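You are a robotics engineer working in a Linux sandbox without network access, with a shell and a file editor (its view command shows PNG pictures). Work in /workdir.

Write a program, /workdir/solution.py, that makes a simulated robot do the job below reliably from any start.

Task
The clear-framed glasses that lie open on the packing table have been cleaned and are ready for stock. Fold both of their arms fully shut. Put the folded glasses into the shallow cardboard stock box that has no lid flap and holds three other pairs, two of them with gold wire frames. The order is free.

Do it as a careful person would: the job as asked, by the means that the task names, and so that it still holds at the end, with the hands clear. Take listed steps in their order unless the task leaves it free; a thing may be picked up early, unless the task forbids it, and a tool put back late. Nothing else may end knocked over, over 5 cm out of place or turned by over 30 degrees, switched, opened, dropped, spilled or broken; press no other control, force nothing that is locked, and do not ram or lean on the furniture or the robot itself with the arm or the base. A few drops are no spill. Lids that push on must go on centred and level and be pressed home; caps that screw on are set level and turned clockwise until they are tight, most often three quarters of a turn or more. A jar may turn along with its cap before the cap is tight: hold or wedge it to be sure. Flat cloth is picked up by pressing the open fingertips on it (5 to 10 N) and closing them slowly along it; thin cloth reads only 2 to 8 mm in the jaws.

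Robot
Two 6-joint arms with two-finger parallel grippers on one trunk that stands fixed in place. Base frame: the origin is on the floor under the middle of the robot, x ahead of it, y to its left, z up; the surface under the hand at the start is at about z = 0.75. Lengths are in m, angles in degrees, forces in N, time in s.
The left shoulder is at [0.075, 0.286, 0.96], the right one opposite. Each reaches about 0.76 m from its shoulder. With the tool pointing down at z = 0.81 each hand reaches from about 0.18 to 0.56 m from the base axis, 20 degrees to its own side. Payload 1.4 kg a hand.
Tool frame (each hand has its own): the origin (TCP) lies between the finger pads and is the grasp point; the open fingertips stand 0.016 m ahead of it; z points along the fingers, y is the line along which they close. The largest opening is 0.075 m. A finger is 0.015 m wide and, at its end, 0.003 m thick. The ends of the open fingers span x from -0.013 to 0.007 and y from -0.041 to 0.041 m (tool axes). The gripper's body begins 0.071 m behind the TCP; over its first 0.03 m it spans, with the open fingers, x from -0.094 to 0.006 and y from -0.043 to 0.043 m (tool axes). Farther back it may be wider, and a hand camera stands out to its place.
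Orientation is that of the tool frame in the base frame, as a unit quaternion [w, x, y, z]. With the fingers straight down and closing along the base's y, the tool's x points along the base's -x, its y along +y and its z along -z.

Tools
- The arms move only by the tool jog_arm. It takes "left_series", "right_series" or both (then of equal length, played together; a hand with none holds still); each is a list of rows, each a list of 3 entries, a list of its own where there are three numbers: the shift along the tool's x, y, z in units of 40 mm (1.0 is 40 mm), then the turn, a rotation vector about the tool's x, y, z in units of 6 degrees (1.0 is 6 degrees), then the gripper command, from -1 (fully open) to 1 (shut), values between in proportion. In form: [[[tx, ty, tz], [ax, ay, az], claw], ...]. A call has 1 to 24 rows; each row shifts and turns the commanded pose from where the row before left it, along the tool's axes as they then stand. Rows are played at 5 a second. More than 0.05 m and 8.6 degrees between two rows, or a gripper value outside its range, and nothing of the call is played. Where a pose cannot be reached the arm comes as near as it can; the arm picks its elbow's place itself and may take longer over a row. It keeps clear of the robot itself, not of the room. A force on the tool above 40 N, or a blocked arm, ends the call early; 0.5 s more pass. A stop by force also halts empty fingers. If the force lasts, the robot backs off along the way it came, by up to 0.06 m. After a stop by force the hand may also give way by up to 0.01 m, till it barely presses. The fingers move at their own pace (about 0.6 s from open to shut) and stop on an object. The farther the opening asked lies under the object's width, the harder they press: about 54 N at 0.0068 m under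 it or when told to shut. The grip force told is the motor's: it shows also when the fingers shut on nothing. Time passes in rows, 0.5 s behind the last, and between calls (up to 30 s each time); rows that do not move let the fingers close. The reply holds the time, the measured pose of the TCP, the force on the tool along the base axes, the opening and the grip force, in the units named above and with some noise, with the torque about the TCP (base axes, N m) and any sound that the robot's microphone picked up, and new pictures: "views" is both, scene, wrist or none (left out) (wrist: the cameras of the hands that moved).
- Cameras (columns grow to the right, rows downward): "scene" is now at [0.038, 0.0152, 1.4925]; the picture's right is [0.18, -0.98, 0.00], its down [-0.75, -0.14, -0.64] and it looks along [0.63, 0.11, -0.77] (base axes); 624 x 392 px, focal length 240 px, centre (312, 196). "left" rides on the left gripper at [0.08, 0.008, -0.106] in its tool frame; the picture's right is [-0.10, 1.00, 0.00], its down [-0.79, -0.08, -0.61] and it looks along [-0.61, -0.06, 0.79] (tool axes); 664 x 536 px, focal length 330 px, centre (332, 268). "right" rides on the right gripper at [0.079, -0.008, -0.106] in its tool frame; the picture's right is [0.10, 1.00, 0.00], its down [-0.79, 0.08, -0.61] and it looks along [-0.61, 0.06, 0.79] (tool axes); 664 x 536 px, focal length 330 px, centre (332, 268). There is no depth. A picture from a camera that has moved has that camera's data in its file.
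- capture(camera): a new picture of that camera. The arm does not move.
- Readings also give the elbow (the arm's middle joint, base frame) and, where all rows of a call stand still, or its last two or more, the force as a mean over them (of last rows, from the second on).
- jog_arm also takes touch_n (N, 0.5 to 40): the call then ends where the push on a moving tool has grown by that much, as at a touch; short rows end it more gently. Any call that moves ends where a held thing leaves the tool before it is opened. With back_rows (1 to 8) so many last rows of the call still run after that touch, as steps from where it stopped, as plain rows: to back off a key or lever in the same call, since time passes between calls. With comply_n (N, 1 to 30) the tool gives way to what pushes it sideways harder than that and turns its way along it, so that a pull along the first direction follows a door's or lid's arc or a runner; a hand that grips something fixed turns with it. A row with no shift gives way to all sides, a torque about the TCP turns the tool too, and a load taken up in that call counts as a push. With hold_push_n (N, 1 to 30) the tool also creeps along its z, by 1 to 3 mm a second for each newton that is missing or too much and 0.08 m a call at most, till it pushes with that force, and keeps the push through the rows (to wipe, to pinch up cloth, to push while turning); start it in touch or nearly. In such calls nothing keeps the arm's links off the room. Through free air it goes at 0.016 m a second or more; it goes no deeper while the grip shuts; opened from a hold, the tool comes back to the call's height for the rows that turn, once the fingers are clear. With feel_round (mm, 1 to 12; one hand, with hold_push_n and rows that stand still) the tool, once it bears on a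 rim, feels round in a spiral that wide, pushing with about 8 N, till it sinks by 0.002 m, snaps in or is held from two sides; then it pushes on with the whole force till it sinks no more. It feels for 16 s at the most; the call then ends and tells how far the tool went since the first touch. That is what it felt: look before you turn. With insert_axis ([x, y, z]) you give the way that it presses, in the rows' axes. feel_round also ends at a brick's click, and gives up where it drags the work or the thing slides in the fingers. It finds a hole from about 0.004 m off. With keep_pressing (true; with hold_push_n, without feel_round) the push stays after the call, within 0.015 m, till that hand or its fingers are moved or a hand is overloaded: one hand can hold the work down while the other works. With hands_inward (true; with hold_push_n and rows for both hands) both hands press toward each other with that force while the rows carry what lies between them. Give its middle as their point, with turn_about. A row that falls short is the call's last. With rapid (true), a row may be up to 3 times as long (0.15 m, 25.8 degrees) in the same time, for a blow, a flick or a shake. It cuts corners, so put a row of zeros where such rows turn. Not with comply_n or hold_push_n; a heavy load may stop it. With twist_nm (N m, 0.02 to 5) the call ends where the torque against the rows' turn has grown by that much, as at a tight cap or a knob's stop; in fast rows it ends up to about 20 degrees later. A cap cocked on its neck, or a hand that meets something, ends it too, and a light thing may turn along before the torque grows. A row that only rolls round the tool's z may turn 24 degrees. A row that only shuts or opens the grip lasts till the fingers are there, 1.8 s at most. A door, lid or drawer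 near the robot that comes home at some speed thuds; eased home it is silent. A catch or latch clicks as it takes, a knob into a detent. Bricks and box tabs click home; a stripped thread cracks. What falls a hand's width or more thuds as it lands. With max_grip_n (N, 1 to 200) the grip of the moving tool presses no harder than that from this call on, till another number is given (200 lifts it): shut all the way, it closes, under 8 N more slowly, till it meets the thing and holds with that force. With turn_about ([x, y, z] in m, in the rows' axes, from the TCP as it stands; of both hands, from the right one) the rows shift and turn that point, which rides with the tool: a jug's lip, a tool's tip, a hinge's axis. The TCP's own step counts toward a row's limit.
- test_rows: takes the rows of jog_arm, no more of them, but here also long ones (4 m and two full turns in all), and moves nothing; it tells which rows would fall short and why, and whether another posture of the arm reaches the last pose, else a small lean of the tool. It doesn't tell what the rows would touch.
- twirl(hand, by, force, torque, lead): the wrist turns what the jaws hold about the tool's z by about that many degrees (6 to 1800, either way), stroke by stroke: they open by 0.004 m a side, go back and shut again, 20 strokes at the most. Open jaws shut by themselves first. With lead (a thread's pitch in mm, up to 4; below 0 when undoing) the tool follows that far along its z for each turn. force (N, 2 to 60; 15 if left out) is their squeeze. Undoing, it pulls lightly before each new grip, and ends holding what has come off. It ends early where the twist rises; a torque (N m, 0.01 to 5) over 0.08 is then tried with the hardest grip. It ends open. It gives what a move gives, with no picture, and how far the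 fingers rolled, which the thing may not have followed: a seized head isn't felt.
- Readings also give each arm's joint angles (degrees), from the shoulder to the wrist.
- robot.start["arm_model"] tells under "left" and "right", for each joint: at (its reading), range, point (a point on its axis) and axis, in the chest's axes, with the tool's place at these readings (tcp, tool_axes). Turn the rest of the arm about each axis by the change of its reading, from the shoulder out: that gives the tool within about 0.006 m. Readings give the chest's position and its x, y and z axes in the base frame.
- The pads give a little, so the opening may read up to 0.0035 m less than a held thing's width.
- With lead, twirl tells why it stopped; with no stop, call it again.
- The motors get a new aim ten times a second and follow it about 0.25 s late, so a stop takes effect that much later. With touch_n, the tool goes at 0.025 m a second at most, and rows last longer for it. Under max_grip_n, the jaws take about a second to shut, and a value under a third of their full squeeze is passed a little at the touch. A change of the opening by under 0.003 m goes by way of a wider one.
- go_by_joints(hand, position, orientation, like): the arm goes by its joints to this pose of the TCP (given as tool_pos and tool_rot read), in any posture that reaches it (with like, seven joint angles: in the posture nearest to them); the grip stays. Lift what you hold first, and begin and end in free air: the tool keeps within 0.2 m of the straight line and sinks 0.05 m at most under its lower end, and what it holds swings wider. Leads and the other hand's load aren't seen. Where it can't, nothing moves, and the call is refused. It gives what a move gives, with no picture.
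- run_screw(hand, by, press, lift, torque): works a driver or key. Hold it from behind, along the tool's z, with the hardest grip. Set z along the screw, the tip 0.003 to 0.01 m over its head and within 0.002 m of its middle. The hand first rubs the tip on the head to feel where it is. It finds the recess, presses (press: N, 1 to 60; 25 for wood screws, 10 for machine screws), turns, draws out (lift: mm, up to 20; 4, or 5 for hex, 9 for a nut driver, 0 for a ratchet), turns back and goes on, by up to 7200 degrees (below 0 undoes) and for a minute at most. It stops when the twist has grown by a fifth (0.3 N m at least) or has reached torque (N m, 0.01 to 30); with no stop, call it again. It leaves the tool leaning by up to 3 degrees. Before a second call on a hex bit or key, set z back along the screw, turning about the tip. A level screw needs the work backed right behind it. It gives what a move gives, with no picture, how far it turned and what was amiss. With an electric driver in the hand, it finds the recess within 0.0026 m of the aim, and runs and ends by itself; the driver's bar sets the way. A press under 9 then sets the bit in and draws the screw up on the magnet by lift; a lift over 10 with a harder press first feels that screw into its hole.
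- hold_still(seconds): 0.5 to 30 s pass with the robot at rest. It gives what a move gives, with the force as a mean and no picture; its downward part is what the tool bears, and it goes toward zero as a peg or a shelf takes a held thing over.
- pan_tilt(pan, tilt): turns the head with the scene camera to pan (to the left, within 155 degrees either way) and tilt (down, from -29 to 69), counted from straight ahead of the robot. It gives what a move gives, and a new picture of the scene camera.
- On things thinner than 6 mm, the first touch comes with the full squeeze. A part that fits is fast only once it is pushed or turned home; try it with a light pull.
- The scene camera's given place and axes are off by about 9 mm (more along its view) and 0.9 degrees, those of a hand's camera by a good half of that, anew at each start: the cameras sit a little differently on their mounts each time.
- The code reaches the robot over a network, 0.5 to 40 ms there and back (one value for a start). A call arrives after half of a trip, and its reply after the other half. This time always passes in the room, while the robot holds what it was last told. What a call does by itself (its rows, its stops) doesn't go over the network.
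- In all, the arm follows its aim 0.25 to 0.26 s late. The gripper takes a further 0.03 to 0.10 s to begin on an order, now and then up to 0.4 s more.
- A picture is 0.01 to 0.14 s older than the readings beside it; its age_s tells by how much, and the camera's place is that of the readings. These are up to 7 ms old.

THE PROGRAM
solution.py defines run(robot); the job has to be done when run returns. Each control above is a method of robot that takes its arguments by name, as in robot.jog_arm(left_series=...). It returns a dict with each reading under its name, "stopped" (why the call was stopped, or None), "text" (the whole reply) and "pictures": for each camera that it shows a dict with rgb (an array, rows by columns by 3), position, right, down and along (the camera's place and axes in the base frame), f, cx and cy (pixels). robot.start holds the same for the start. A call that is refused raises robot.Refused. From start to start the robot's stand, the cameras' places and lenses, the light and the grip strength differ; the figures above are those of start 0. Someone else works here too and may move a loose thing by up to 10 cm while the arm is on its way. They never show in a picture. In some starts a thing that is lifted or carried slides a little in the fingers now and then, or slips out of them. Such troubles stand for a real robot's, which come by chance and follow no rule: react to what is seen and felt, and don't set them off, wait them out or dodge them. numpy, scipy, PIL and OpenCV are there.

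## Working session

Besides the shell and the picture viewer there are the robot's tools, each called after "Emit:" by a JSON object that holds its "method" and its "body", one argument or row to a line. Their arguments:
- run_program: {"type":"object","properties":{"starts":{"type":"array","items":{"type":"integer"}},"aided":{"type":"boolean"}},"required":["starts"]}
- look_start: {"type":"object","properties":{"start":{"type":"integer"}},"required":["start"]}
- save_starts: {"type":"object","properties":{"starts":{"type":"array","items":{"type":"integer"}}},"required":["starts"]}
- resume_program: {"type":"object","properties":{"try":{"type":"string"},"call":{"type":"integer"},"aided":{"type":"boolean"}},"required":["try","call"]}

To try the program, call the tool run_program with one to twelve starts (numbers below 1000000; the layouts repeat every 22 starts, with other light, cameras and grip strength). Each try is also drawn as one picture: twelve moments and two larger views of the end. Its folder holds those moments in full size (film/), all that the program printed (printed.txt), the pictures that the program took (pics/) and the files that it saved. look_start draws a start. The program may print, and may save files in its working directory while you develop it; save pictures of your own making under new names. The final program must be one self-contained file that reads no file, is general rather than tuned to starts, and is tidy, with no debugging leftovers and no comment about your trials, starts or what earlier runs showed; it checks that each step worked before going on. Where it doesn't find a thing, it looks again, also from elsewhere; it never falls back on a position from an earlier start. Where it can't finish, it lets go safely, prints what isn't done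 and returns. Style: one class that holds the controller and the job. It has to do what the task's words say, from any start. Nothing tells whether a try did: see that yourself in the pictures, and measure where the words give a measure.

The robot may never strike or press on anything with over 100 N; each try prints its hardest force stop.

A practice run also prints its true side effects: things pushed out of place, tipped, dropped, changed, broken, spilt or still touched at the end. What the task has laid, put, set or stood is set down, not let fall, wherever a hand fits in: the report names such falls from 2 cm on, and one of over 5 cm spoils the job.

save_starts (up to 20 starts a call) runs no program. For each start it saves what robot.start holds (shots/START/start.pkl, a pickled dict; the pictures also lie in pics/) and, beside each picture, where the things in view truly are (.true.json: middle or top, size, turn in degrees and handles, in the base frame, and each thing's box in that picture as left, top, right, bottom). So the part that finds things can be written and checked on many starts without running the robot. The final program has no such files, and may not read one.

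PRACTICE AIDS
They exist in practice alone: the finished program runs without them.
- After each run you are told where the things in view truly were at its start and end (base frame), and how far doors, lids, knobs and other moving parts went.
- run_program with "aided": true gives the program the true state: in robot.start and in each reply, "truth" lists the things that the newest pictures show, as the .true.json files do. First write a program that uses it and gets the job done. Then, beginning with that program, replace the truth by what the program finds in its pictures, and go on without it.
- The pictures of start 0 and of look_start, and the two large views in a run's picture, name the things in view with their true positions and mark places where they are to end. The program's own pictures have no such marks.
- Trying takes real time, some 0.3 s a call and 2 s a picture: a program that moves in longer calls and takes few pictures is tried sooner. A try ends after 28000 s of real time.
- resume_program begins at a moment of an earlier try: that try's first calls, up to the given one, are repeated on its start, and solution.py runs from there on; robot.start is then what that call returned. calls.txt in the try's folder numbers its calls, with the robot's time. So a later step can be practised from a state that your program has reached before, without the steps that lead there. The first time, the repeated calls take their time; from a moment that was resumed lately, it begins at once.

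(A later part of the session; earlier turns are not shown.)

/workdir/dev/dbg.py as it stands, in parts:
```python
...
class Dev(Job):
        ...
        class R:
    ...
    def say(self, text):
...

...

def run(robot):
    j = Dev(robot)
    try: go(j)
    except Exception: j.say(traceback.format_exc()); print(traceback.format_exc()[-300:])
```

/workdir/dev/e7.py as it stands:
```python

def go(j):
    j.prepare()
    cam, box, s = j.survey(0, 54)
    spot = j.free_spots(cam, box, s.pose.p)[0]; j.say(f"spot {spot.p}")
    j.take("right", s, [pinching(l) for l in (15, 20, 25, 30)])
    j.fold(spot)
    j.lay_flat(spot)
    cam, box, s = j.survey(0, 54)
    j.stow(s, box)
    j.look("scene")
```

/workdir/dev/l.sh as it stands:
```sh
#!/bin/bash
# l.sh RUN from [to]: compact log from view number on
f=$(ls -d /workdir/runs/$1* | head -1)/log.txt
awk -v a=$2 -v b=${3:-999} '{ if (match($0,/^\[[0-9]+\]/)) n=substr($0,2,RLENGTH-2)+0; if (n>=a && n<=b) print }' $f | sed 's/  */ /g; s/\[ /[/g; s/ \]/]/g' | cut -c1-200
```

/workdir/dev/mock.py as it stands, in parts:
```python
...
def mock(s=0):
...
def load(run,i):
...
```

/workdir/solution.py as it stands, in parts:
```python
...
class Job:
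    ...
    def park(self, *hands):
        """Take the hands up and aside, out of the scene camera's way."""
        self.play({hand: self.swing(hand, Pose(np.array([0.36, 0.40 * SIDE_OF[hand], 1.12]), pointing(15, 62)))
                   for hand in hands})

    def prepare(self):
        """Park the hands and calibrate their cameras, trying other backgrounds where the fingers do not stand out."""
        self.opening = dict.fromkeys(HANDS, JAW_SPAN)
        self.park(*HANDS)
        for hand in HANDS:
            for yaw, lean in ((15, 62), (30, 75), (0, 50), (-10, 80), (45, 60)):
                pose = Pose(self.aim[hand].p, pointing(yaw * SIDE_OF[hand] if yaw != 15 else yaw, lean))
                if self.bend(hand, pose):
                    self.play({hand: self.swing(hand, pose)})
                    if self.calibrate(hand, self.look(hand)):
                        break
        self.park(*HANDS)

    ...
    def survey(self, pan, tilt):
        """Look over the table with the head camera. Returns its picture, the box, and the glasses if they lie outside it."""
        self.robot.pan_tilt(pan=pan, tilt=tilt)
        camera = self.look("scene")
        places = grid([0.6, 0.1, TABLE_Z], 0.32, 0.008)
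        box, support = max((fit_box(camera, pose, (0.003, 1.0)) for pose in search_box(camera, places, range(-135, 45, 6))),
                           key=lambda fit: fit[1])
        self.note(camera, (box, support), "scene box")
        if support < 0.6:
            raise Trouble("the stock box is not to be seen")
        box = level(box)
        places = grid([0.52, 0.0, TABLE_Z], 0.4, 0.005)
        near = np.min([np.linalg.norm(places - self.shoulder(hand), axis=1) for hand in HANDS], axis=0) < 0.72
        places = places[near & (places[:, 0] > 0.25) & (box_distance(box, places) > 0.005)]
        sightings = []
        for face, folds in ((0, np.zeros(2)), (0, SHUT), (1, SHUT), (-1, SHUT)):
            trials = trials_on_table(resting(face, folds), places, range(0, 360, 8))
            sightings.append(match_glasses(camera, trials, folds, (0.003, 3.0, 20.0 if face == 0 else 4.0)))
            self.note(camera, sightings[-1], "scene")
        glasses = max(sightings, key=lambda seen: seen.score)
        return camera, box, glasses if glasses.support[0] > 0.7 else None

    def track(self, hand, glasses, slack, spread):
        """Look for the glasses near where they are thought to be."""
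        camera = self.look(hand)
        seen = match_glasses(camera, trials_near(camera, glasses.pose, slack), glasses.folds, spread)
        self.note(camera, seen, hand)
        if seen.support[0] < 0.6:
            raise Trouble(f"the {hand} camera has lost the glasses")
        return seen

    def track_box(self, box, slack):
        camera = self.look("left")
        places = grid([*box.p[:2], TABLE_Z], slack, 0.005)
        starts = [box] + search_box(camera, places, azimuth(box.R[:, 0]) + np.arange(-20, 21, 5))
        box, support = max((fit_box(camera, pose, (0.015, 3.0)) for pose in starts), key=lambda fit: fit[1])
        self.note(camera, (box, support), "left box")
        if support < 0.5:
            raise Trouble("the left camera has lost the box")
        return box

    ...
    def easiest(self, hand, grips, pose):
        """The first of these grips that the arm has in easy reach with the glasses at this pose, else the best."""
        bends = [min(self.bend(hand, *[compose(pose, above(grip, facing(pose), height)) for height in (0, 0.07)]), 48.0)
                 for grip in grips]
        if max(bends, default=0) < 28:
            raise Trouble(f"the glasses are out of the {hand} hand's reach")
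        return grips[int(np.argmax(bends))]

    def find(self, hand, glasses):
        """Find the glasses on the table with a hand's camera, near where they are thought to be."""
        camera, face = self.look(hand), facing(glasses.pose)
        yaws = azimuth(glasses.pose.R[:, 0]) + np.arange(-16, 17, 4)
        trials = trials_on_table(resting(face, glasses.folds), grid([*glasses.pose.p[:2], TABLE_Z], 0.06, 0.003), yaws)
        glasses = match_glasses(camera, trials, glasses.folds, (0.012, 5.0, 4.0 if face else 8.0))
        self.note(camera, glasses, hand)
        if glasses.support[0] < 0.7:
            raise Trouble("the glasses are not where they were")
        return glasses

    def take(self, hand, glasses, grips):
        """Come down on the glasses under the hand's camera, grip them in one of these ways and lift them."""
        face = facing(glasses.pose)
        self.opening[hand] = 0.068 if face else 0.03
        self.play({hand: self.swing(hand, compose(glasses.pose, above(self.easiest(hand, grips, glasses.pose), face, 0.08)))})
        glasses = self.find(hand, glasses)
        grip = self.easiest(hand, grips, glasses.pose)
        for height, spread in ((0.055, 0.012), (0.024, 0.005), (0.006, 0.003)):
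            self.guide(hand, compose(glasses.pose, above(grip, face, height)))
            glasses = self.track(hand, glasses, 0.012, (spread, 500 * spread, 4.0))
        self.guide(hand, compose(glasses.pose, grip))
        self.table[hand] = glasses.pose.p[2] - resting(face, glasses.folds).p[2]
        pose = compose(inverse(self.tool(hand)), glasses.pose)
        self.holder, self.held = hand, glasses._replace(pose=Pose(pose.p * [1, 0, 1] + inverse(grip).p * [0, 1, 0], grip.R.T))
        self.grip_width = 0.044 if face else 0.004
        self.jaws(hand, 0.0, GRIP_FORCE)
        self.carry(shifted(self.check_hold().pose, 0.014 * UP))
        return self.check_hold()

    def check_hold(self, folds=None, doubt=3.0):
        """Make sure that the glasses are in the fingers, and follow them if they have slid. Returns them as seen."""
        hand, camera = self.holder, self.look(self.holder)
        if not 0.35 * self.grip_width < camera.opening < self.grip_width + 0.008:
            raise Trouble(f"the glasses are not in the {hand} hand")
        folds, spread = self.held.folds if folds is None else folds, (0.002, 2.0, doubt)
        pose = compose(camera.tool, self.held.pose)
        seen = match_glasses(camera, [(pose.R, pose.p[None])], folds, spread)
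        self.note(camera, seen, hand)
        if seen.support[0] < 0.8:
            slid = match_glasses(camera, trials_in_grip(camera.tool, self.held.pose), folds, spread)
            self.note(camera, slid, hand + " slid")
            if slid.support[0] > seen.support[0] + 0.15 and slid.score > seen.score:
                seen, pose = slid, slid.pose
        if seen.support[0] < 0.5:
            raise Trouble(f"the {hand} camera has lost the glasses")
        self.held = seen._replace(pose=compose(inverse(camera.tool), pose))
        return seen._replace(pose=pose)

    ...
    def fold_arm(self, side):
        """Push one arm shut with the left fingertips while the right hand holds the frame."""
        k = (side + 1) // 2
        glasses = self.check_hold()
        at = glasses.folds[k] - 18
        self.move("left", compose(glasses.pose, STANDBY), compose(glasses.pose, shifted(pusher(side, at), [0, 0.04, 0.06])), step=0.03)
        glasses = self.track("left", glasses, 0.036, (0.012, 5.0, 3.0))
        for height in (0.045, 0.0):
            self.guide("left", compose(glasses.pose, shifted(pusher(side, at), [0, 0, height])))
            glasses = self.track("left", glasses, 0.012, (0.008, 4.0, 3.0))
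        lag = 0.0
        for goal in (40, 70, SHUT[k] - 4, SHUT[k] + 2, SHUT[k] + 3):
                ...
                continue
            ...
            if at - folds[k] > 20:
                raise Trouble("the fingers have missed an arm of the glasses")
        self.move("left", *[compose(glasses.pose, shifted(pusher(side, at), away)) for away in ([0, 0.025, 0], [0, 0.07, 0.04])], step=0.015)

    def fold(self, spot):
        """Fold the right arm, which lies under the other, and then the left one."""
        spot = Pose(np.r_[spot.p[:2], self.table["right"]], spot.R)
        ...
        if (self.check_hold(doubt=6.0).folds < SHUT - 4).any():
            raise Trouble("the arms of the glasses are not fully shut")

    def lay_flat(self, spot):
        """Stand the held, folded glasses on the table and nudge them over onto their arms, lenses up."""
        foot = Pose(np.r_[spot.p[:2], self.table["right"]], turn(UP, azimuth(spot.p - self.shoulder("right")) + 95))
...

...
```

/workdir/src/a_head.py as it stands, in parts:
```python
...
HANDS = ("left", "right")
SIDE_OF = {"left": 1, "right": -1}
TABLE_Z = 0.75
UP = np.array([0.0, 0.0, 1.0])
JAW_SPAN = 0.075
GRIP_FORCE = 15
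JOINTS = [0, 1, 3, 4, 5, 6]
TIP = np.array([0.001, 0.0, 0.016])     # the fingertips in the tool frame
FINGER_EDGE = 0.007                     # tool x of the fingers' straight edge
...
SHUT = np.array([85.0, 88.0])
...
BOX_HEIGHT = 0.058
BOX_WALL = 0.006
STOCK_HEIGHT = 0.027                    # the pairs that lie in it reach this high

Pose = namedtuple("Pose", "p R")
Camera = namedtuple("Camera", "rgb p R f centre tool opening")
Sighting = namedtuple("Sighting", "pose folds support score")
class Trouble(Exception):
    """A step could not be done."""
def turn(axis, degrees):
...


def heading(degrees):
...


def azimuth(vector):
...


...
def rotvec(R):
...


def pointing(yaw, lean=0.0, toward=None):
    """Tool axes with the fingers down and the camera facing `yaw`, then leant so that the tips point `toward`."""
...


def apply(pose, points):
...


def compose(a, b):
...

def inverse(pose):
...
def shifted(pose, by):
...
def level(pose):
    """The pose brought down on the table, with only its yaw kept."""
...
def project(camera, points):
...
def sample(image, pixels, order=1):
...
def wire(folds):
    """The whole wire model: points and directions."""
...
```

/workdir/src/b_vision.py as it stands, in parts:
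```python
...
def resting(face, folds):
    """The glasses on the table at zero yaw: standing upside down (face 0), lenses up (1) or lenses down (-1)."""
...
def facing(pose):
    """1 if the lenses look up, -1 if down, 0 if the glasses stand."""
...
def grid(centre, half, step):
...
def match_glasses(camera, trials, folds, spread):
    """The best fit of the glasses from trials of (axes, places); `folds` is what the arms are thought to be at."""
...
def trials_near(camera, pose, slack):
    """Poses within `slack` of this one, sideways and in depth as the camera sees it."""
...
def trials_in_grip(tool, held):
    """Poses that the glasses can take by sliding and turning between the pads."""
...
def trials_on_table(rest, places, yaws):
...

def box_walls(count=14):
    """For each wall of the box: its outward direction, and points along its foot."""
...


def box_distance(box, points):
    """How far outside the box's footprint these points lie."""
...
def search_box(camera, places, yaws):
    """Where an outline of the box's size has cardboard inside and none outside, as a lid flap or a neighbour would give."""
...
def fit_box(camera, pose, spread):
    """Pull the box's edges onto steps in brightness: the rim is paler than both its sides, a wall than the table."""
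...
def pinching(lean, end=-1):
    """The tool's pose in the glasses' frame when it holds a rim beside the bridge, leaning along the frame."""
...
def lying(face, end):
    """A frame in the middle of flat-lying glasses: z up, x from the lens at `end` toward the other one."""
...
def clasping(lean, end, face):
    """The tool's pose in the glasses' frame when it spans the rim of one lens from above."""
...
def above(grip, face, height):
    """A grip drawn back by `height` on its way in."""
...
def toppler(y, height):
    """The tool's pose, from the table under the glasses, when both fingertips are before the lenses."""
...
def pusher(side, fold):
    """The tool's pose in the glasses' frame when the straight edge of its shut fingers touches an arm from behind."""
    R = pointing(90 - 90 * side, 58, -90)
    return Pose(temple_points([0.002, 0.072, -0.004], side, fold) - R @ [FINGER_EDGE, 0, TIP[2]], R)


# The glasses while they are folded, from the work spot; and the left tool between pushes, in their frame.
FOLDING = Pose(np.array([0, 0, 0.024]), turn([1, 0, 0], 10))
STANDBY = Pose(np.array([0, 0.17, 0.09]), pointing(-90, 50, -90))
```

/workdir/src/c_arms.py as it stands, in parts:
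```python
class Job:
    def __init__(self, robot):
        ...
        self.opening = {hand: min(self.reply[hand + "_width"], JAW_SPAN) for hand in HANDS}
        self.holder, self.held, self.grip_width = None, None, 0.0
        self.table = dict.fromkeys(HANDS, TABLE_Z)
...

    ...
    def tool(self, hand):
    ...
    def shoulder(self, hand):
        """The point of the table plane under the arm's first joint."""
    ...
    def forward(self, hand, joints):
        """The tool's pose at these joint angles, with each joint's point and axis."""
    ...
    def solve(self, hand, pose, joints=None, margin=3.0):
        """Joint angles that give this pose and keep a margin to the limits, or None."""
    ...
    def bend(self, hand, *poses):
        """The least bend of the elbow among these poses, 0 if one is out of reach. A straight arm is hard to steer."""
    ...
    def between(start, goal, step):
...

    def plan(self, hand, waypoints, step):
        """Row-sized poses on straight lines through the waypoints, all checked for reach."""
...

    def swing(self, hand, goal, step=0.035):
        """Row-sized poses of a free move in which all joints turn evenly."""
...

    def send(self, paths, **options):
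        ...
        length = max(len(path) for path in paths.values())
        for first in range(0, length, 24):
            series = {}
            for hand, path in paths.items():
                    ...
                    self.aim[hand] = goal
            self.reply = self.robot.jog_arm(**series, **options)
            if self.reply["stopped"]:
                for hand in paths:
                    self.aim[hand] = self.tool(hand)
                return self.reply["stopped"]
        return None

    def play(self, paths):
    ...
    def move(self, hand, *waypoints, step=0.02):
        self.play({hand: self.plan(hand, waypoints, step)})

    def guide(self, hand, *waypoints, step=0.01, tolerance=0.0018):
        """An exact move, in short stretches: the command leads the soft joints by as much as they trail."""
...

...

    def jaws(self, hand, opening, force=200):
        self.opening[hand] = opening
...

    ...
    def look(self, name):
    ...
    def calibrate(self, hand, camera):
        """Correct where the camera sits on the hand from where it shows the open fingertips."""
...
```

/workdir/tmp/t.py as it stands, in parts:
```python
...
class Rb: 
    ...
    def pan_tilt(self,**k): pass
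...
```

View /workdir/tmp/a.png

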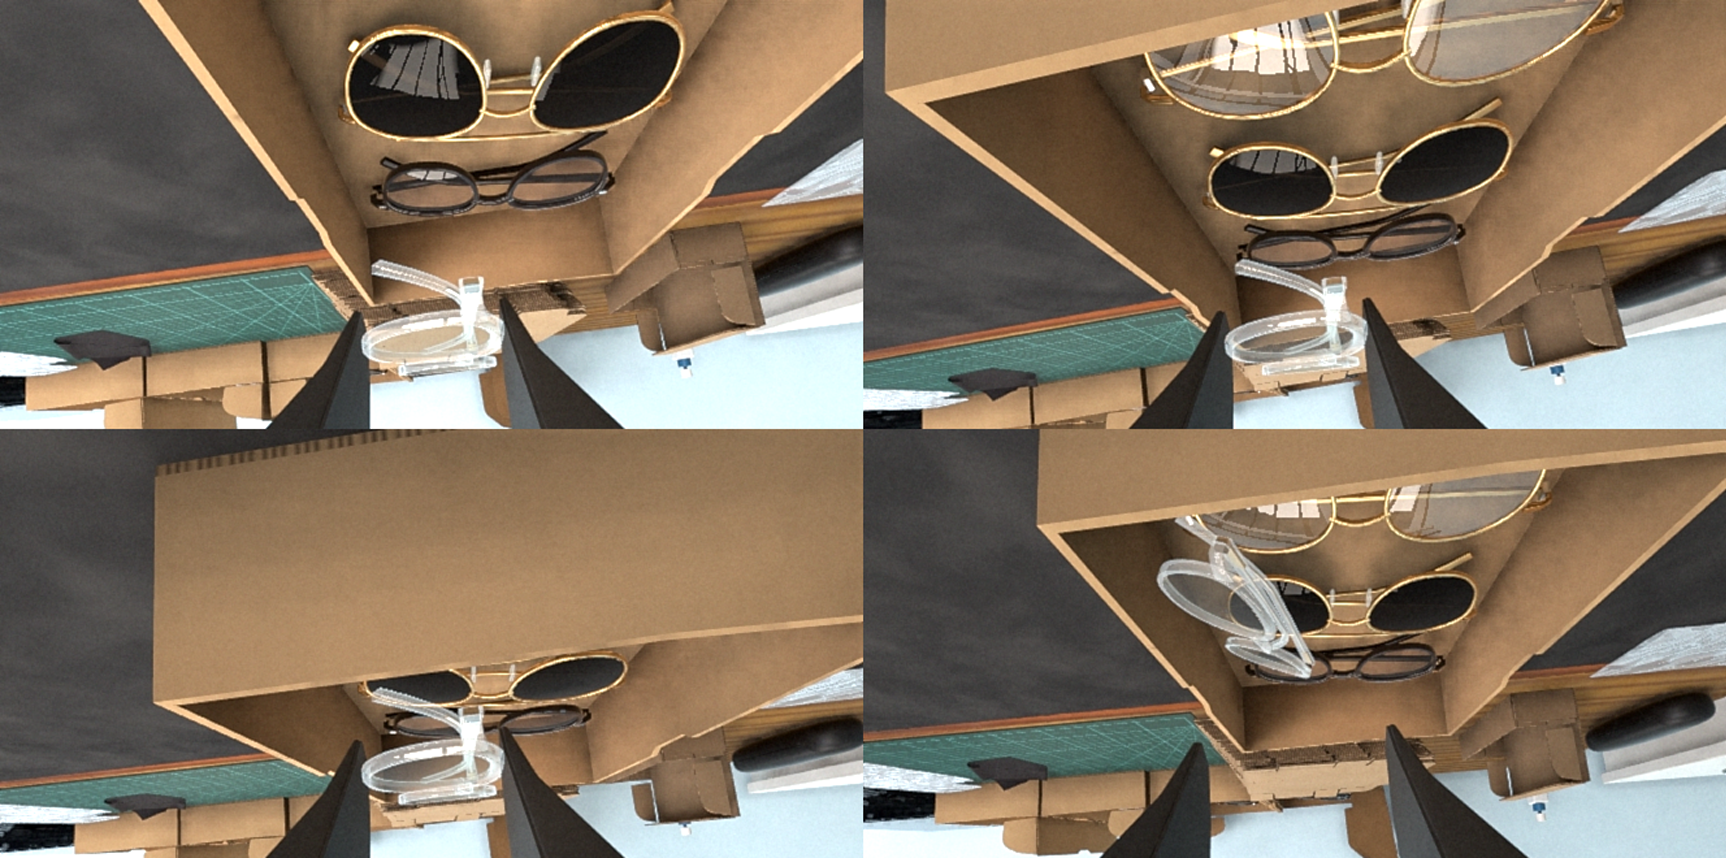

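```bash
cd /workdir && python3 - <<'E'
c=open('src/c_arms.py').read()
a=c.index('    def plan(self'); b=c.index('    def swing(self')
c=c[:a]+'''    def plan(self, hand, start, waypoints, step):
        """Row-sized poses on straight lines through the waypoints, and the joint angles at each."""
        path, postures = [start], [self.joints(hand)]
        for goal in waypoints:
            path += self.between(path[-1], goal, step)
        for pose in path[1:]:
            postures.append(self.solve(hand, pose, postures[-1], margin=0.0))
            if postures[-1] is None:
                raise Trouble(f"the {hand} hand cannot reach {np.round(pose.p, 3)}")
        return path[1:], postures[1:]

'''+c[b:]
c=c.replace("self.play({hand: self.plan(hand, waypoints, step)})","self.play({hand: self.plan(hand, self.aim[hand], waypoints, step)[0]})")
a=c.index('    def guide(self'); b=c.index('    def jaws(self')
c=c[:a]+'''    def lead(self, hand, postures):
        """Command each joint ahead of these postures by as much as its friction holds it back."""
        last = self.joints(hand)
        command = self.solve(hand, self.aim[hand], last, margin=-2.0)
        if command is None or np.abs(command - last).max() > 4 or np.linalg.norm(self.reply[hand + "_force"]) > 28:
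            raise Trouble(f"something holds the {hand} hand back")
        ahead, poses = command - last, []
        for joints in postures:
            way = np.sign(joints - last) * (np.abs(joints - last) > 0.12)
            ahead = np.where((way != 0) & (way * ahead < 0.5 * JOINT_LAG), way * JOINT_LAG, ahead)
            poses.append(self.forward(hand, joints + ahead)[0])
            last = joints
        self.move(hand, *poses, step=0.04)

    def guide(self, hand, *waypoints, step=0.01, tolerance=0.0018):
        """An exact move, in short stretches, and then corrections by the least turn of the joints."""
        goal, postures = waypoints[-1], self.plan(hand, self.tool(hand), waypoints, step)[1]
        for first in range(0, len(postures), 3):
            self.lead(hand, postures[first:first + 3])
        for attempt in range(8):
            now = self.tool(hand)
            if np.linalg.norm(goal.p - now.p) < tolerance + 0.0002 * attempt:
                return
            _, points, axes = self.forward(hand, self.joints(hand))
            slope = np.vstack([np.cross(axes, now.p - points).T, 0.1 * axes.T])
            miss = np.r_[goal.p - now.p, 0.1 * rotvec(goal.R @ now.R.T)]
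            change = np.linalg.solve(slope.T @ slope + 1e-3 * np.eye(6), slope.T @ miss)
            self.lead(hand, [self.joints(hand) + np.degrees(change)])
        if np.linalg.norm(goal.p - self.tool(hand).p) > tolerance + 0.006:
            raise Trouble(f"the {hand} hand does not get to its place")

'''+c[b:]
c=c.replace('''        for first in range(0, length, 24):
            series = {}''','''        for first in range(0, length, 24):
            series, before = {}, dict(self.aim)''')
c=c.replace('''            self.reply = self.robot.jog_arm(**series, **options)
''','''            try:
                self.reply = self.robot.jog_arm(**series, **options)
            except self.robot.Refused as refusal:
                self.aim = before
                return str(refusal)
''')
c=c.replace("self.holder, self.held, self.grip_width = None, None, 0.0","self.holder, self.held, self.grip_width, self.safe_place = None, None, 0.0, None\n        self.folded = False")
open('src/c_arms.py','w').write(c)

h=open('src/a_head.py').read()
h=h.replace("TIP = np","JOINT_LAG = np.array([0.18, 0.68, 0.3, 0.15, 0.22, 0.2])    # degrees that a moving joint trails its command\nTIP = np",1)
open('src/a_head.py','w').write(h)

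v=open('src/b_vision.py').read()
v=v.replace("[0.002, 0.072, -0.004]","[0.0, 0.072, -0.0085]").replace("FOLDING = Pose(np.array([0, 0, 0.024])","FOLDING = Pose(np.array([0, 0, 0.028])")
v=v.replace('''def box_walls(''','''def trials_in_box(box):
    """Poses of folded glasses that lie, more or less flat, on the pairs in the box."""
    places = grid(np.zeros(3), 0.07, 0.004)
    places = apply(box, places[np.abs(places[:, 1]) < 0.062] + (STOCK_HEIGHT + 0.008) * UP)
    return [(box.R @ turn(UP, yaw) @ turn([1, 0, 0], roll - 90 * face), places)
            for face in (1, -1) for yaw in range(0, 360, 8) for roll in (-30, -15, 0, 15, 30)]


def box_walls(''')
open('src/b_vision.py','w').write(v)
E
cat > src/d_job.py <<'E'

    def note(self, camera, seen, tag):
        pass

    def park(self, *hands):
        """Take the hands up and aside, out of the scene camera's way."""
        self.play({hand: self.swing(hand, Pose(np.array([0.36, 0.40 * SIDE_OF[hand], 1.12]), pointing(15, 62)))
                   for hand in hands})

    def prepare(self):
        """Park the hands and calibrate their cameras, trying other backgrounds where the fingers do not stand out."""
        self.opening = dict.fromkeys(HANDS, JAW_SPAN)
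        self.park(*HANDS)
        for hand in HANDS:
            for yaw, lean in ((15, 62), (30, 75), (0, 50), (-10, 80), (45, 60)):
                pose = Pose(self.aim[hand].p, pointing(yaw * SIDE_OF[hand] if yaw != 15 else yaw, lean))
                if self.bend(hand, pose):
                    self.play({hand: self.swing(hand, pose)})
                    if self.calibrate(hand, self.look(hand)):
                        break
        self.park(*HANDS)

    # ---------------------------------------------------------------- finding things

    def spot_box(self, camera):
        """The stock box in the scene camera's picture, or None."""
        starts = search_box(camera, grid([0.6, 0.1, TABLE_Z], 0.32, 0.008), range(-135, 45, 6))
        box, support = max((fit_box(camera, pose, (0.003, 1.0)) for pose in starts), key=lambda fit: fit[1])
        self.note(camera, (box, support), "scene box")
        return level(box) if support > 0.6 else None

    def spot_glasses(self, camera, box):
        """The glasses on the table in the scene camera's picture, or None."""
        places = grid([0.52, 0.0, TABLE_Z], 0.4, 0.005)
        near = np.min([np.linalg.norm(places - self.shoulder(hand), axis=1) for hand in HANDS], axis=0) < 0.72
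        places = places[near & (places[:, 0] > 0.25) & (box_distance(box, places) > 0.005)]
        sightings = []
        for face, folds in ((0, np.zeros(2)), (0, SHUT), (1, SHUT), (-1, SHUT)):
            trials = trials_on_table(resting(face, folds), places, range(0, 360, 8))
            sightings.append(match_glasses(camera, trials, folds, (0.003, 3.0, 20.0 if face == 0 else 4.0)))
        glasses = max(sightings, key=lambda seen: seen.score)
        self.note(camera, glasses, "scene " + str([round(s.score) for s in sightings]))
        return glasses if glasses.support[0] > 0.7 else None

    def survey(self):
        """Look over the table, in other directions too if need be. Returns the picture, the box and the glasses or None."""
        box = None
        for pan, tilt in ((0, 54), (-25, 50), (25, 50)):
            self.robot.pan_tilt(pan=pan, tilt=tilt)
            camera = self.look("scene")
            box = box or self.spot_box(camera)
            glasses = box and self.spot_glasses(camera, box)
            if glasses:
                break
        if box is None:
            raise Trouble("the stock box is not to be seen")
        return camera, box, glasses

    def find(self, hand, glasses):
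        """Find the glasses on the table with a hand's camera, near where they are thought to be."""
        camera, face = self.look(hand), facing(glasses.pose)
        yaws = azimuth(glasses.pose.R[:, 0]) + np.arange(-16, 17, 4)
        trials = trials_on_table(resting(face, glasses.folds), grid([*glasses.pose.p[:2], TABLE_Z], 0.06, 0.003), yaws)
        glasses = match_glasses(camera, trials, glasses.folds, (0.012, 5.0, 4.0 if face else 8.0))
        self.note(camera, glasses, hand)
        if glasses.support[0] < 0.7:
            raise Trouble("the glasses are not where they were")
        return glasses

    def track(self, hand, glasses, slack, spread):
        """Measure the glasses anew with a hand's camera that has moved a little."""
        camera = self.look(hand)
        seen = match_glasses(camera, trials_near(camera, glasses.pose, slack), glasses.folds, spread)
        self.note(camera, seen, hand)
        if seen.support[0] < 0.6:
            raise Trouble(f"the {hand} camera has lost the glasses")
        return seen

    def track_box(self, box, slack):
        """Measure the box with the left camera, searching within `slack` of where it is thought to be."""
        camera = self.look("left")
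        starts = [box] + search_box(camera, grid([*box.p[:2], TABLE_Z], slack, 0.005), azimuth(box.R[:, 0]) + np.arange(-20, 21, 5))
        box, support = max((fit_box(camera, pose, (0.015, 3.0)) for pose in starts), key=lambda fit: fit[1])
        self.note(camera, (box, support), "left box")
        if support < 0.5:
            raise Trouble("the left camera has lost the box")
        return box

    def work_spot(self, camera, box, near):
        """A place of bare table close by, in easy reach of both hands and clear of the box.
        It is turned so that open arms would point at the left shoulder."""
        colour = cv2.medianBlur(camera.rgb, 9).astype(np.float32)
        bare = ((colour.max(axis=2) < 140) & (np.ptp(colour, axis=2) < 0.3 * colour.max(axis=2) + 4)).astype(np.float32)

        def cost(spot):
            clutter = 1 - sample(bare, project(camera, apply(spot, grid([0, 0.02, 0], 0.08, 0.02))), 0).mean()
            crowding = max(0.0, 0.12 - box_distance(box, apply(spot, grid([0, 0.07, 0], 0.08, 0.02))).min())
            return np.linalg.norm(spot.p - near) + clutter + 5 * crowding

        return min((Pose(self.shoulder("left") + reach * heading(bearing), turn(UP, bearing + 90))
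                    for reach in (0.5, 0.525, 0.55) for bearing in range(-64, -30, 3)), key=cost)

    # ---------------------------------------------------------------- holding the glasses

    def easiest(self, hand, grips, pose):
        """The first of these grips that the arm has in easy reach with the glasses at this pose, else the best."""
        bends = [min(self.bend(hand, *[compose(pose, above(grip, facing(pose), height)) for height in (0, 0.07)]), 48.0)
                 for grip in grips]
        if max(bends, default=0) < 28:
            raise Trouble(f"the glasses are out of the {hand} hand's reach")
        return grips[int(np.argmax(bends))]

    def take(self, hand, glasses, grips):
        """Come down on the glasses under the hand's camera, grip them in one of these ways and lift them."""
        face = facing(glasses.pose)
        self.opening[hand] = 0.068 if face else 0.03
        self.play({hand: self.swing(hand, compose(glasses.pose, above(self.easiest(hand, grips, glasses.pose), face, 0.08)))})
        glasses = self.find(hand, glasses)
        grip = self.easiest(hand, grips, glasses.pose)
        for height, spread in ((0.055, 0.012), (0.024, 0.005), (0.006, 0.003)):
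            self.guide(hand, compose(glasses.pose, above(grip, face, height)))
            glasses = self.track(hand, glasses, 0.012, (spread, 500 * spread, 4.0))
        self.guide(hand, compose(glasses.pose, grip))
        self.table[hand] = glasses.pose.p[2] - resting(face, glasses.folds).p[2]
        place = compose(inverse(self.tool(hand)), glasses.pose).p
        self.held = glasses._replace(pose=Pose(np.array([place[0], inverse(grip).p[1], place[2]]), grip.R.T))
        self.holder, self.grip_width, self.safe_place = hand, 0.046 if face else 0.004, glasses.pose
        self.jaws(hand, 0.0, GRIP_FORCE)
        self.carry(shifted(self.check_hold().pose, 0.014 * UP))
        return self.check_hold()

    def gripping(self):
        return 0.35 * self.grip_width < self.reply[self.holder + "_width"] < self.grip_width + 0.008

    def check_hold(self, folds=None, doubt=3.0):
        """Make sure that the glasses are in the fingers, and follow them if they have slid. Returns them as seen."""
        hand, camera = self.holder, self.look(self.holder)
        if not self.gripping():
            raise Trouble(f"the glasses are not in the {hand} hand")
        folds, spread = self.held.folds if folds is None else folds, (0.002, 2.0, doubt)
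        pose = compose(camera.tool, self.held.pose)
        seen = match_glasses(camera, [(pose.R, pose.p[None])], folds, spread)
        self.note(camera, seen, hand)
        if seen.support[0] < 0.8:
            slid = match_glasses(camera, trials_in_grip(camera.tool, self.held.pose), folds, spread)
            self.note(camera, slid, hand + " slid")
            if slid.support[0] > seen.support[0] + 0.15 and slid.score > seen.score:
                seen, pose = slid, slid.pose
        if seen.support[0] < 0.5:
            raise Trouble(f"the {hand} camera has lost the glasses")
        self.held = seen._replace(pose=compose(inverse(camera.tool), pose))
        return seen._replace(pose=pose)

    def carry(self, *poses, step=0.015):
        self.guide(self.holder, *[compose(pose, inverse(self.held.pose)) for pose in poses], step=step, tolerance=0.0025)

    def put_down(self, pose, check_at=0.015):
        """Lower the held glasses to this pose, the last bit yielding to what they meet, and let go."""
        self.carry(shifted(pose, check_at * UP))
        self.check_hold()
        self.carry(shifted(pose, 0.005 * UP), step=0.008)
        lowered = compose(pose, inverse(self.held.pose))
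        self.lead(self.holder, self.plan(self.holder, self.tool(self.holder), [lowered], 0.003)[1])
        self.let_go()

    def let_go(self):
        """Open the fingers a little and draw them off the glasses."""
        hand, self.holder = self.holder, None
        self.jaws(hand, self.reply[hand + "_width"] + 0.016, GRIP_FORCE)
        back = UP if self.grip_width > 0.02 else compose(self.tool(hand), self.held.pose).R[:, 2]
        self.move(hand, shifted(self.aim[hand], 0.05 * back), shifted(self.aim[hand], 0.05 * back + 0.025 * UP), step=0.012)

    # ---------------------------------------------------------------- folding

    def fold_arm(self, side):
        """Push one arm shut with the left fingertips while the right hand holds the frame."""
        k = (side + 1) // 2
        glasses = self.check_hold()
        at = glasses.folds[k] - 18
        self.move("left", compose(glasses.pose, STANDBY), compose(glasses.pose, shifted(pusher(side, at), [0, 0.04, 0.06])), step=0.03)
        glasses = self.track("left", glasses, 0.036, (0.012, 5.0, 3.0))
        for height in (0.045, 0.0):
            self.guide("left", compose(glasses.pose, shifted(pusher(side, at), [0, 0, height])))
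            glasses = self.track("left", glasses, 0.012, (0.008, 4.0, 3.0))
        lag = 0.0
        for goal in (40, 70, SHUT[k] - 4, SHUT[k] + 2, SHUT[k] + 3):
            if goal < self.held.folds[k] + 2 or self.held.folds[k] > SHUT[k] - 2.5:
                continue
            aim = goal + lag
            self.guide("left", *[compose(glasses.pose, pusher(side, fold)) for fold in np.r_[np.arange(at, aim, 7)[1:], aim]],
                       tolerance=0.003)
            at, folds = aim, self.held.folds.copy()
            folds[k] = min(goal, SHUT[k])
            folds = self.check_hold(folds, 8.0).folds
            lag = np.clip(at - folds[k], -5, 10)
            if at - folds[k] > 20:
                raise Trouble("the fingers have missed an arm of the glasses")
        self.move("left", *[compose(glasses.pose, shifted(pusher(side, at), away)) for away in ([0, 0.025, 0], [0, 0.07, 0.04])], step=0.015)

    def fold(self, spot):
        """Fold the right arm, which lies under the other, and then the left one."""
        self.carry(compose(spot, FOLDING))
        self.safe_place = compose(spot, resting(0, self.held.folds))
        self.opening["left"] = 0.0
        self.play({"left": self.swing("left", compose(compose(spot, FOLDING), STANDBY))})
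        for side in (1, -1, 1, -1):
            if self.check_hold(doubt=6.0).folds[(side + 1) // 2] < SHUT[(side + 1) // 2] - 4:
                self.fold_arm(side)
        self.move("left", shifted(self.aim["left"], spot.R @ [0, 0.04, 0.04]))
        self.park("left")
        if (self.check_hold(doubt=6.0).folds < SHUT - 4).any():
            raise Trouble("the arms of the glasses are not fully shut")

    def lay_flat(self, spot):
        """Stand the held, folded glasses on the table and nudge them over onto their arms, lenses up."""
        standing = resting(0, SHUT)
        foot = Pose(spot.p, turn(UP, azimuth(spot.p - self.shoulder("right")) + 95))
        self.carry(shifted(compose(foot, standing), 0.022 * UP), step=0.02)
        self.put_down(compose(foot, standing))
        self.opening["right"] = 0.066
        self.move("right", compose(foot, toppler(-0.03, 0.09)))
        glasses = self.find("right", self.held._replace(pose=compose(foot, standing)))
        for height in (0.06, 0.03, None):
            foot = Pose(glasses.pose.p - standing.p, turn(UP, azimuth(glasses.pose.R[:, 0])))
            if height:
                self.guide("right", compose(foot, toppler(-0.03, height)))
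                glasses = self.track("right", glasses, 0.012, (0.005, 3.0, 3.0))
        if (glasses.folds < SHUT - 4).any():
            raise Trouble("the arms of the glasses are not fully shut")
        self.folded = True
        self.guide("right", compose(foot, toppler(-0.015, 0.026)))
        self.guide("right", compose(foot, toppler(0.036, 0.027)), step=0.005, tolerance=0.005)
        self.move("right", shifted(self.aim["right"], 0.07 * UP))
        self.park("right")

    # ---------------------------------------------------------------- stowing

    def berth(self, box, face, end, back=0.0, up=0.0):
        """Where the glasses go: lengthwise over the lenses of the pairs in the box, where they tip none of them."""
        along, across = np.sign(apply(inverse(box), self.shoulder("left"))[:2])
        thickness = 0.02 if face > 0 else 0.004
        place = np.array([(BERTH[0] + back) * along, BERTH[1] * across, STOCK_HEIGHT + thickness + up])
        return compose(compose(box, Pose(place, turn(UP, 90 + 90 * along))), inverse(lying(face, end)))

    def stow(self, glasses, box):
        """Take the flat-lying glasses by the rim of a lens and lay them into the box."""
        face = facing(glasses.pose)
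        grips = [clasping(lean, end, face) for lean in (32, 38, 44, 50) for end in (1, -1) if self.bend(
            "left", *[compose(self.berth(box, face, end, 0, up), clasping(lean, end, face)) for up in (0, 0.05)]) > 45]
        glasses = self.take("left", glasses, grips)
        end = np.sign(inverse(self.held.pose).p[0])
        self.carry(Pose(np.r_[glasses.pose.p[:2], self.berth(box, face, end, 0, 0.06).p[2]], glasses.pose.R))
        for slack in (0.12, 0.04, 0.04):
            self.check_hold()
            self.carry(self.berth(box, face, end, 0.08, 0.06), step=0.02)
            before, box = box, self.track_box(box, slack)
            if np.linalg.norm(box.p - before.p) < 0.012:
                break
        self.check_hold()
        self.carry(self.berth(box, face, end, 0.01, 0.05))
        box = self.track_box(box, 0.005)
        self.put_down(self.berth(box, face, end), 0.03)
        return box

    def inspect(self, box):
        """Look into the box with the left camera. Are the glasses lying in it?"""
        along = np.sign(apply(inverse(box), self.shoulder("left"))[0])
        self.opening["left"] = JAW_SPAN
        for lean, back in itertools.product((25, 35, 45), (0.05, 0.08)):
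            view = compose(box, Pose(np.array([back * along, 0, 0.15]), pointing(90 + 90 * along, lean)))
            if self.bend("left", view) > 35:
                self.play({"left": self.swing("left", view)})
                box = self.track_box(box, 0.03)
                camera = self.look("left")
                seen = match_glasses(camera, trials_in_box(box), SHUT, (0.008, 8.0, 4.0))
                self.note(camera, seen, "inspect")
                self.park("left")
                return seen.support[0] > 0.7
        return False

    # ---------------------------------------------------------------- the job

    def advance(self):
        """Do the next step that the state of things calls for. Returns whether the job is done."""
        camera, box, glasses = self.survey()
        if glasses is None:
            if self.folded and self.inspect(box):
                return True
            raise Trouble("the glasses are not to be seen")
        if facing(glasses.pose):
            return self.inspect(self.stow(glasses, box))
        spot = self.work_spot(camera, box, glasses.pose.p)
        self.take("right", glasses, [pinching(lean) for lean in (15, 20, 25, 30)])
        spot = Pose(np.r_[spot.p[:2], self.table["right"]], spot.R)
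        self.fold(spot)
        self.lay_flat(spot)
        return False

    def retreat(self, hand):
        """Take the load off a hand, draw it back along its fingers and park it."""
        now = self.tool(hand)
        if now.p[2] < 1.0:
            clear = shifted(now, -0.05 * now.R[:, 2])
            self.move(hand, now, clear, shifted(clear, 0.04 * UP), step=0.012)
        self.park(hand)

    def recover(self):
        """After trouble: set down what is still held, where it last stood, and park the hands."""
        for hand in sorted(HANDS, key=lambda hand: hand == self.holder):
            try:
                if hand == self.holder and self.gripping():
                    now = compose(self.tool(hand), self.held.pose)
                    height = max(now.p[2], self.safe_place.p[2] + (0.1 if hand == "left" else 0.02))
                    self.carry(*[Pose(np.r_[pose.p[:2], height], pose.R) for pose in (now, self.safe_place)])
                    self.carry(shifted(self.safe_place, 0.004 * UP))
            except Trouble as trouble:
                print(f"While setting the glasses down: {trouble}.")
            try:
                if hand == self.holder:
                    self.let_go()
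                self.retreat(hand)
            except Trouble as trouble:
                print(f"While drawing back: {trouble}.")

    def run(self):
        for step in [self.prepare] + [self.advance] * 10:
            try:
                if step():
                    print("The glasses are folded and lie in the stock box.")
                    return
            except Trouble as trouble:
                print(f"Trouble: {trouble}.")
                self.recover()
        print("Not done: the glasses are " + ("folded, but " if self.folded else "not folded and ") + "not seen in the stock box.")
E
python3 - <<'E'
h=open('/workdir/src/a_head.py').read()
h=h.replace("\nPose = namedtuple","BERTH = (0.015, 0.031)                  # the glasses go this far from its middle, toward the near end and side\n\nPose = namedtuple",1).replace("this high\n\nBERTH","this high\nBERTH")
open('/workdir/src/a_head.py','w').write(h)
d=open('/workdir/dev/dbg.py').read()
d=d[:d.index("def run(robot)")]+'''def _recover(self):
    self.say("!! " + traceback.format_exc().strip().split("\\n")[-1]); Job.recover(self)
Dev.recover = _recover


def run(robot):
    j = Dev(robot)
    try: go(j)
    except Exception: j.say(traceback.format_exc()); print(traceback.format_exc()[-300:])
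'''
open('/workdir/dev/dbg.py','w').write(d)
E
printf '\ndef go(j):\n    j.run()\n' > dev/e7.py; cat src/*.py dev/dbg.py dev/e7.py > solution.py
python3 - <<'E'
exec(open('/workdir/dev/mock.py').read())
import time
j=mock(0)
c,t=load('020_start0',50)
true=Pose(np.array([0.706,0.090,0.748]),turn(UP,-45))
ims=[]
for i in (49,50):
    c,t=load('020_start0',i)
    b,s=fit_box(c,true,(0.015,3.0)); print(i,b.p,azimuth(b.R[:,0]),b.R[:,2],s)
    im=c.rgb[:,:,::-1].copy()
    for u in project(c,apply(b,np.vstack([f+h*UP-w*o for o,f in box_walls(30) for w,h in ((0,BOX_HEIGHT),(BOX_WALL,BOX_HEIGHT),(0,0))]))): cv2.circle(im,tuple(np.round(np.clip(u,-999,999)*8).astype(int)),7,(0,0,255),-1,cv2.LINE_AA,3)
    ims.append(im)
t0=time.time(); s=match_glasses(c,trials_in_box(b),SHUT,(0.008,8.0,4.0)); print(time.time()-t0,s.pose.p,s.pose.R,s.support,s.score)
for u in project(c,apply(s.pose,wire(s.folds)[0])): cv2.circle(im,tuple(np.round(u*8).astype(int)),7,(255,0,0),-1,cv2.LINE_AA,3)
cv2.imwrite('tmp/a.png',cv2.resize(np.hstack(ims)[:330],None,fx=1.25,fy=1.25))
for cc in ((0.694,0.086),(0.694,0.156),(0.623,0.156)):
    box=Pose(np.r_[cc,0.75],turn(UP,-45))
    print(cc,[[round(j.bend('left',compose(j.berth(box,1,1,0,h),clasping(l,1,1)))) for h in (0,.05)] for l in (32,38,44,50)], [round(j.bend('left',compose(box, Pose(np.array([-back, 0, 0.15]), pointing(0, lean))))) for lean, back in itertools.product((25, 35, 45), (0.05, 0.08))])
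E
```

```text
49 [0.695 0.087 0.752] -44.114919813931536 [0.005 0.033 0.999] 0.8709677419354839
50 [0.706 0.084 0.747] -46.6157902460275 [-0.003  0.038  0.999] 0.6116504854368932
2.4264960289001465 [0.695 0.065 0.788] [[-0.999  0.031 -0.032]
 [-0.029  0.069  0.997]
 [ 0.033  0.997 -0.068]] [0.8  0.75 1.  ] 69.5
(0.694, 0.086) [[32, 0], [53, 46], [66, 62], [76, 73]] [0, 0, 0, 0, 39, 57]
(0.694, 0.156) [[45, 36], [60, 55], [71, 67], [80, 77]] [0, 0, 0, 31, 45, 59]
(0.623, 0.156) [[82, 78], [91, 87], [98, 95], [104, 102]] [43, 58, 65, 75, 81, 89]
```

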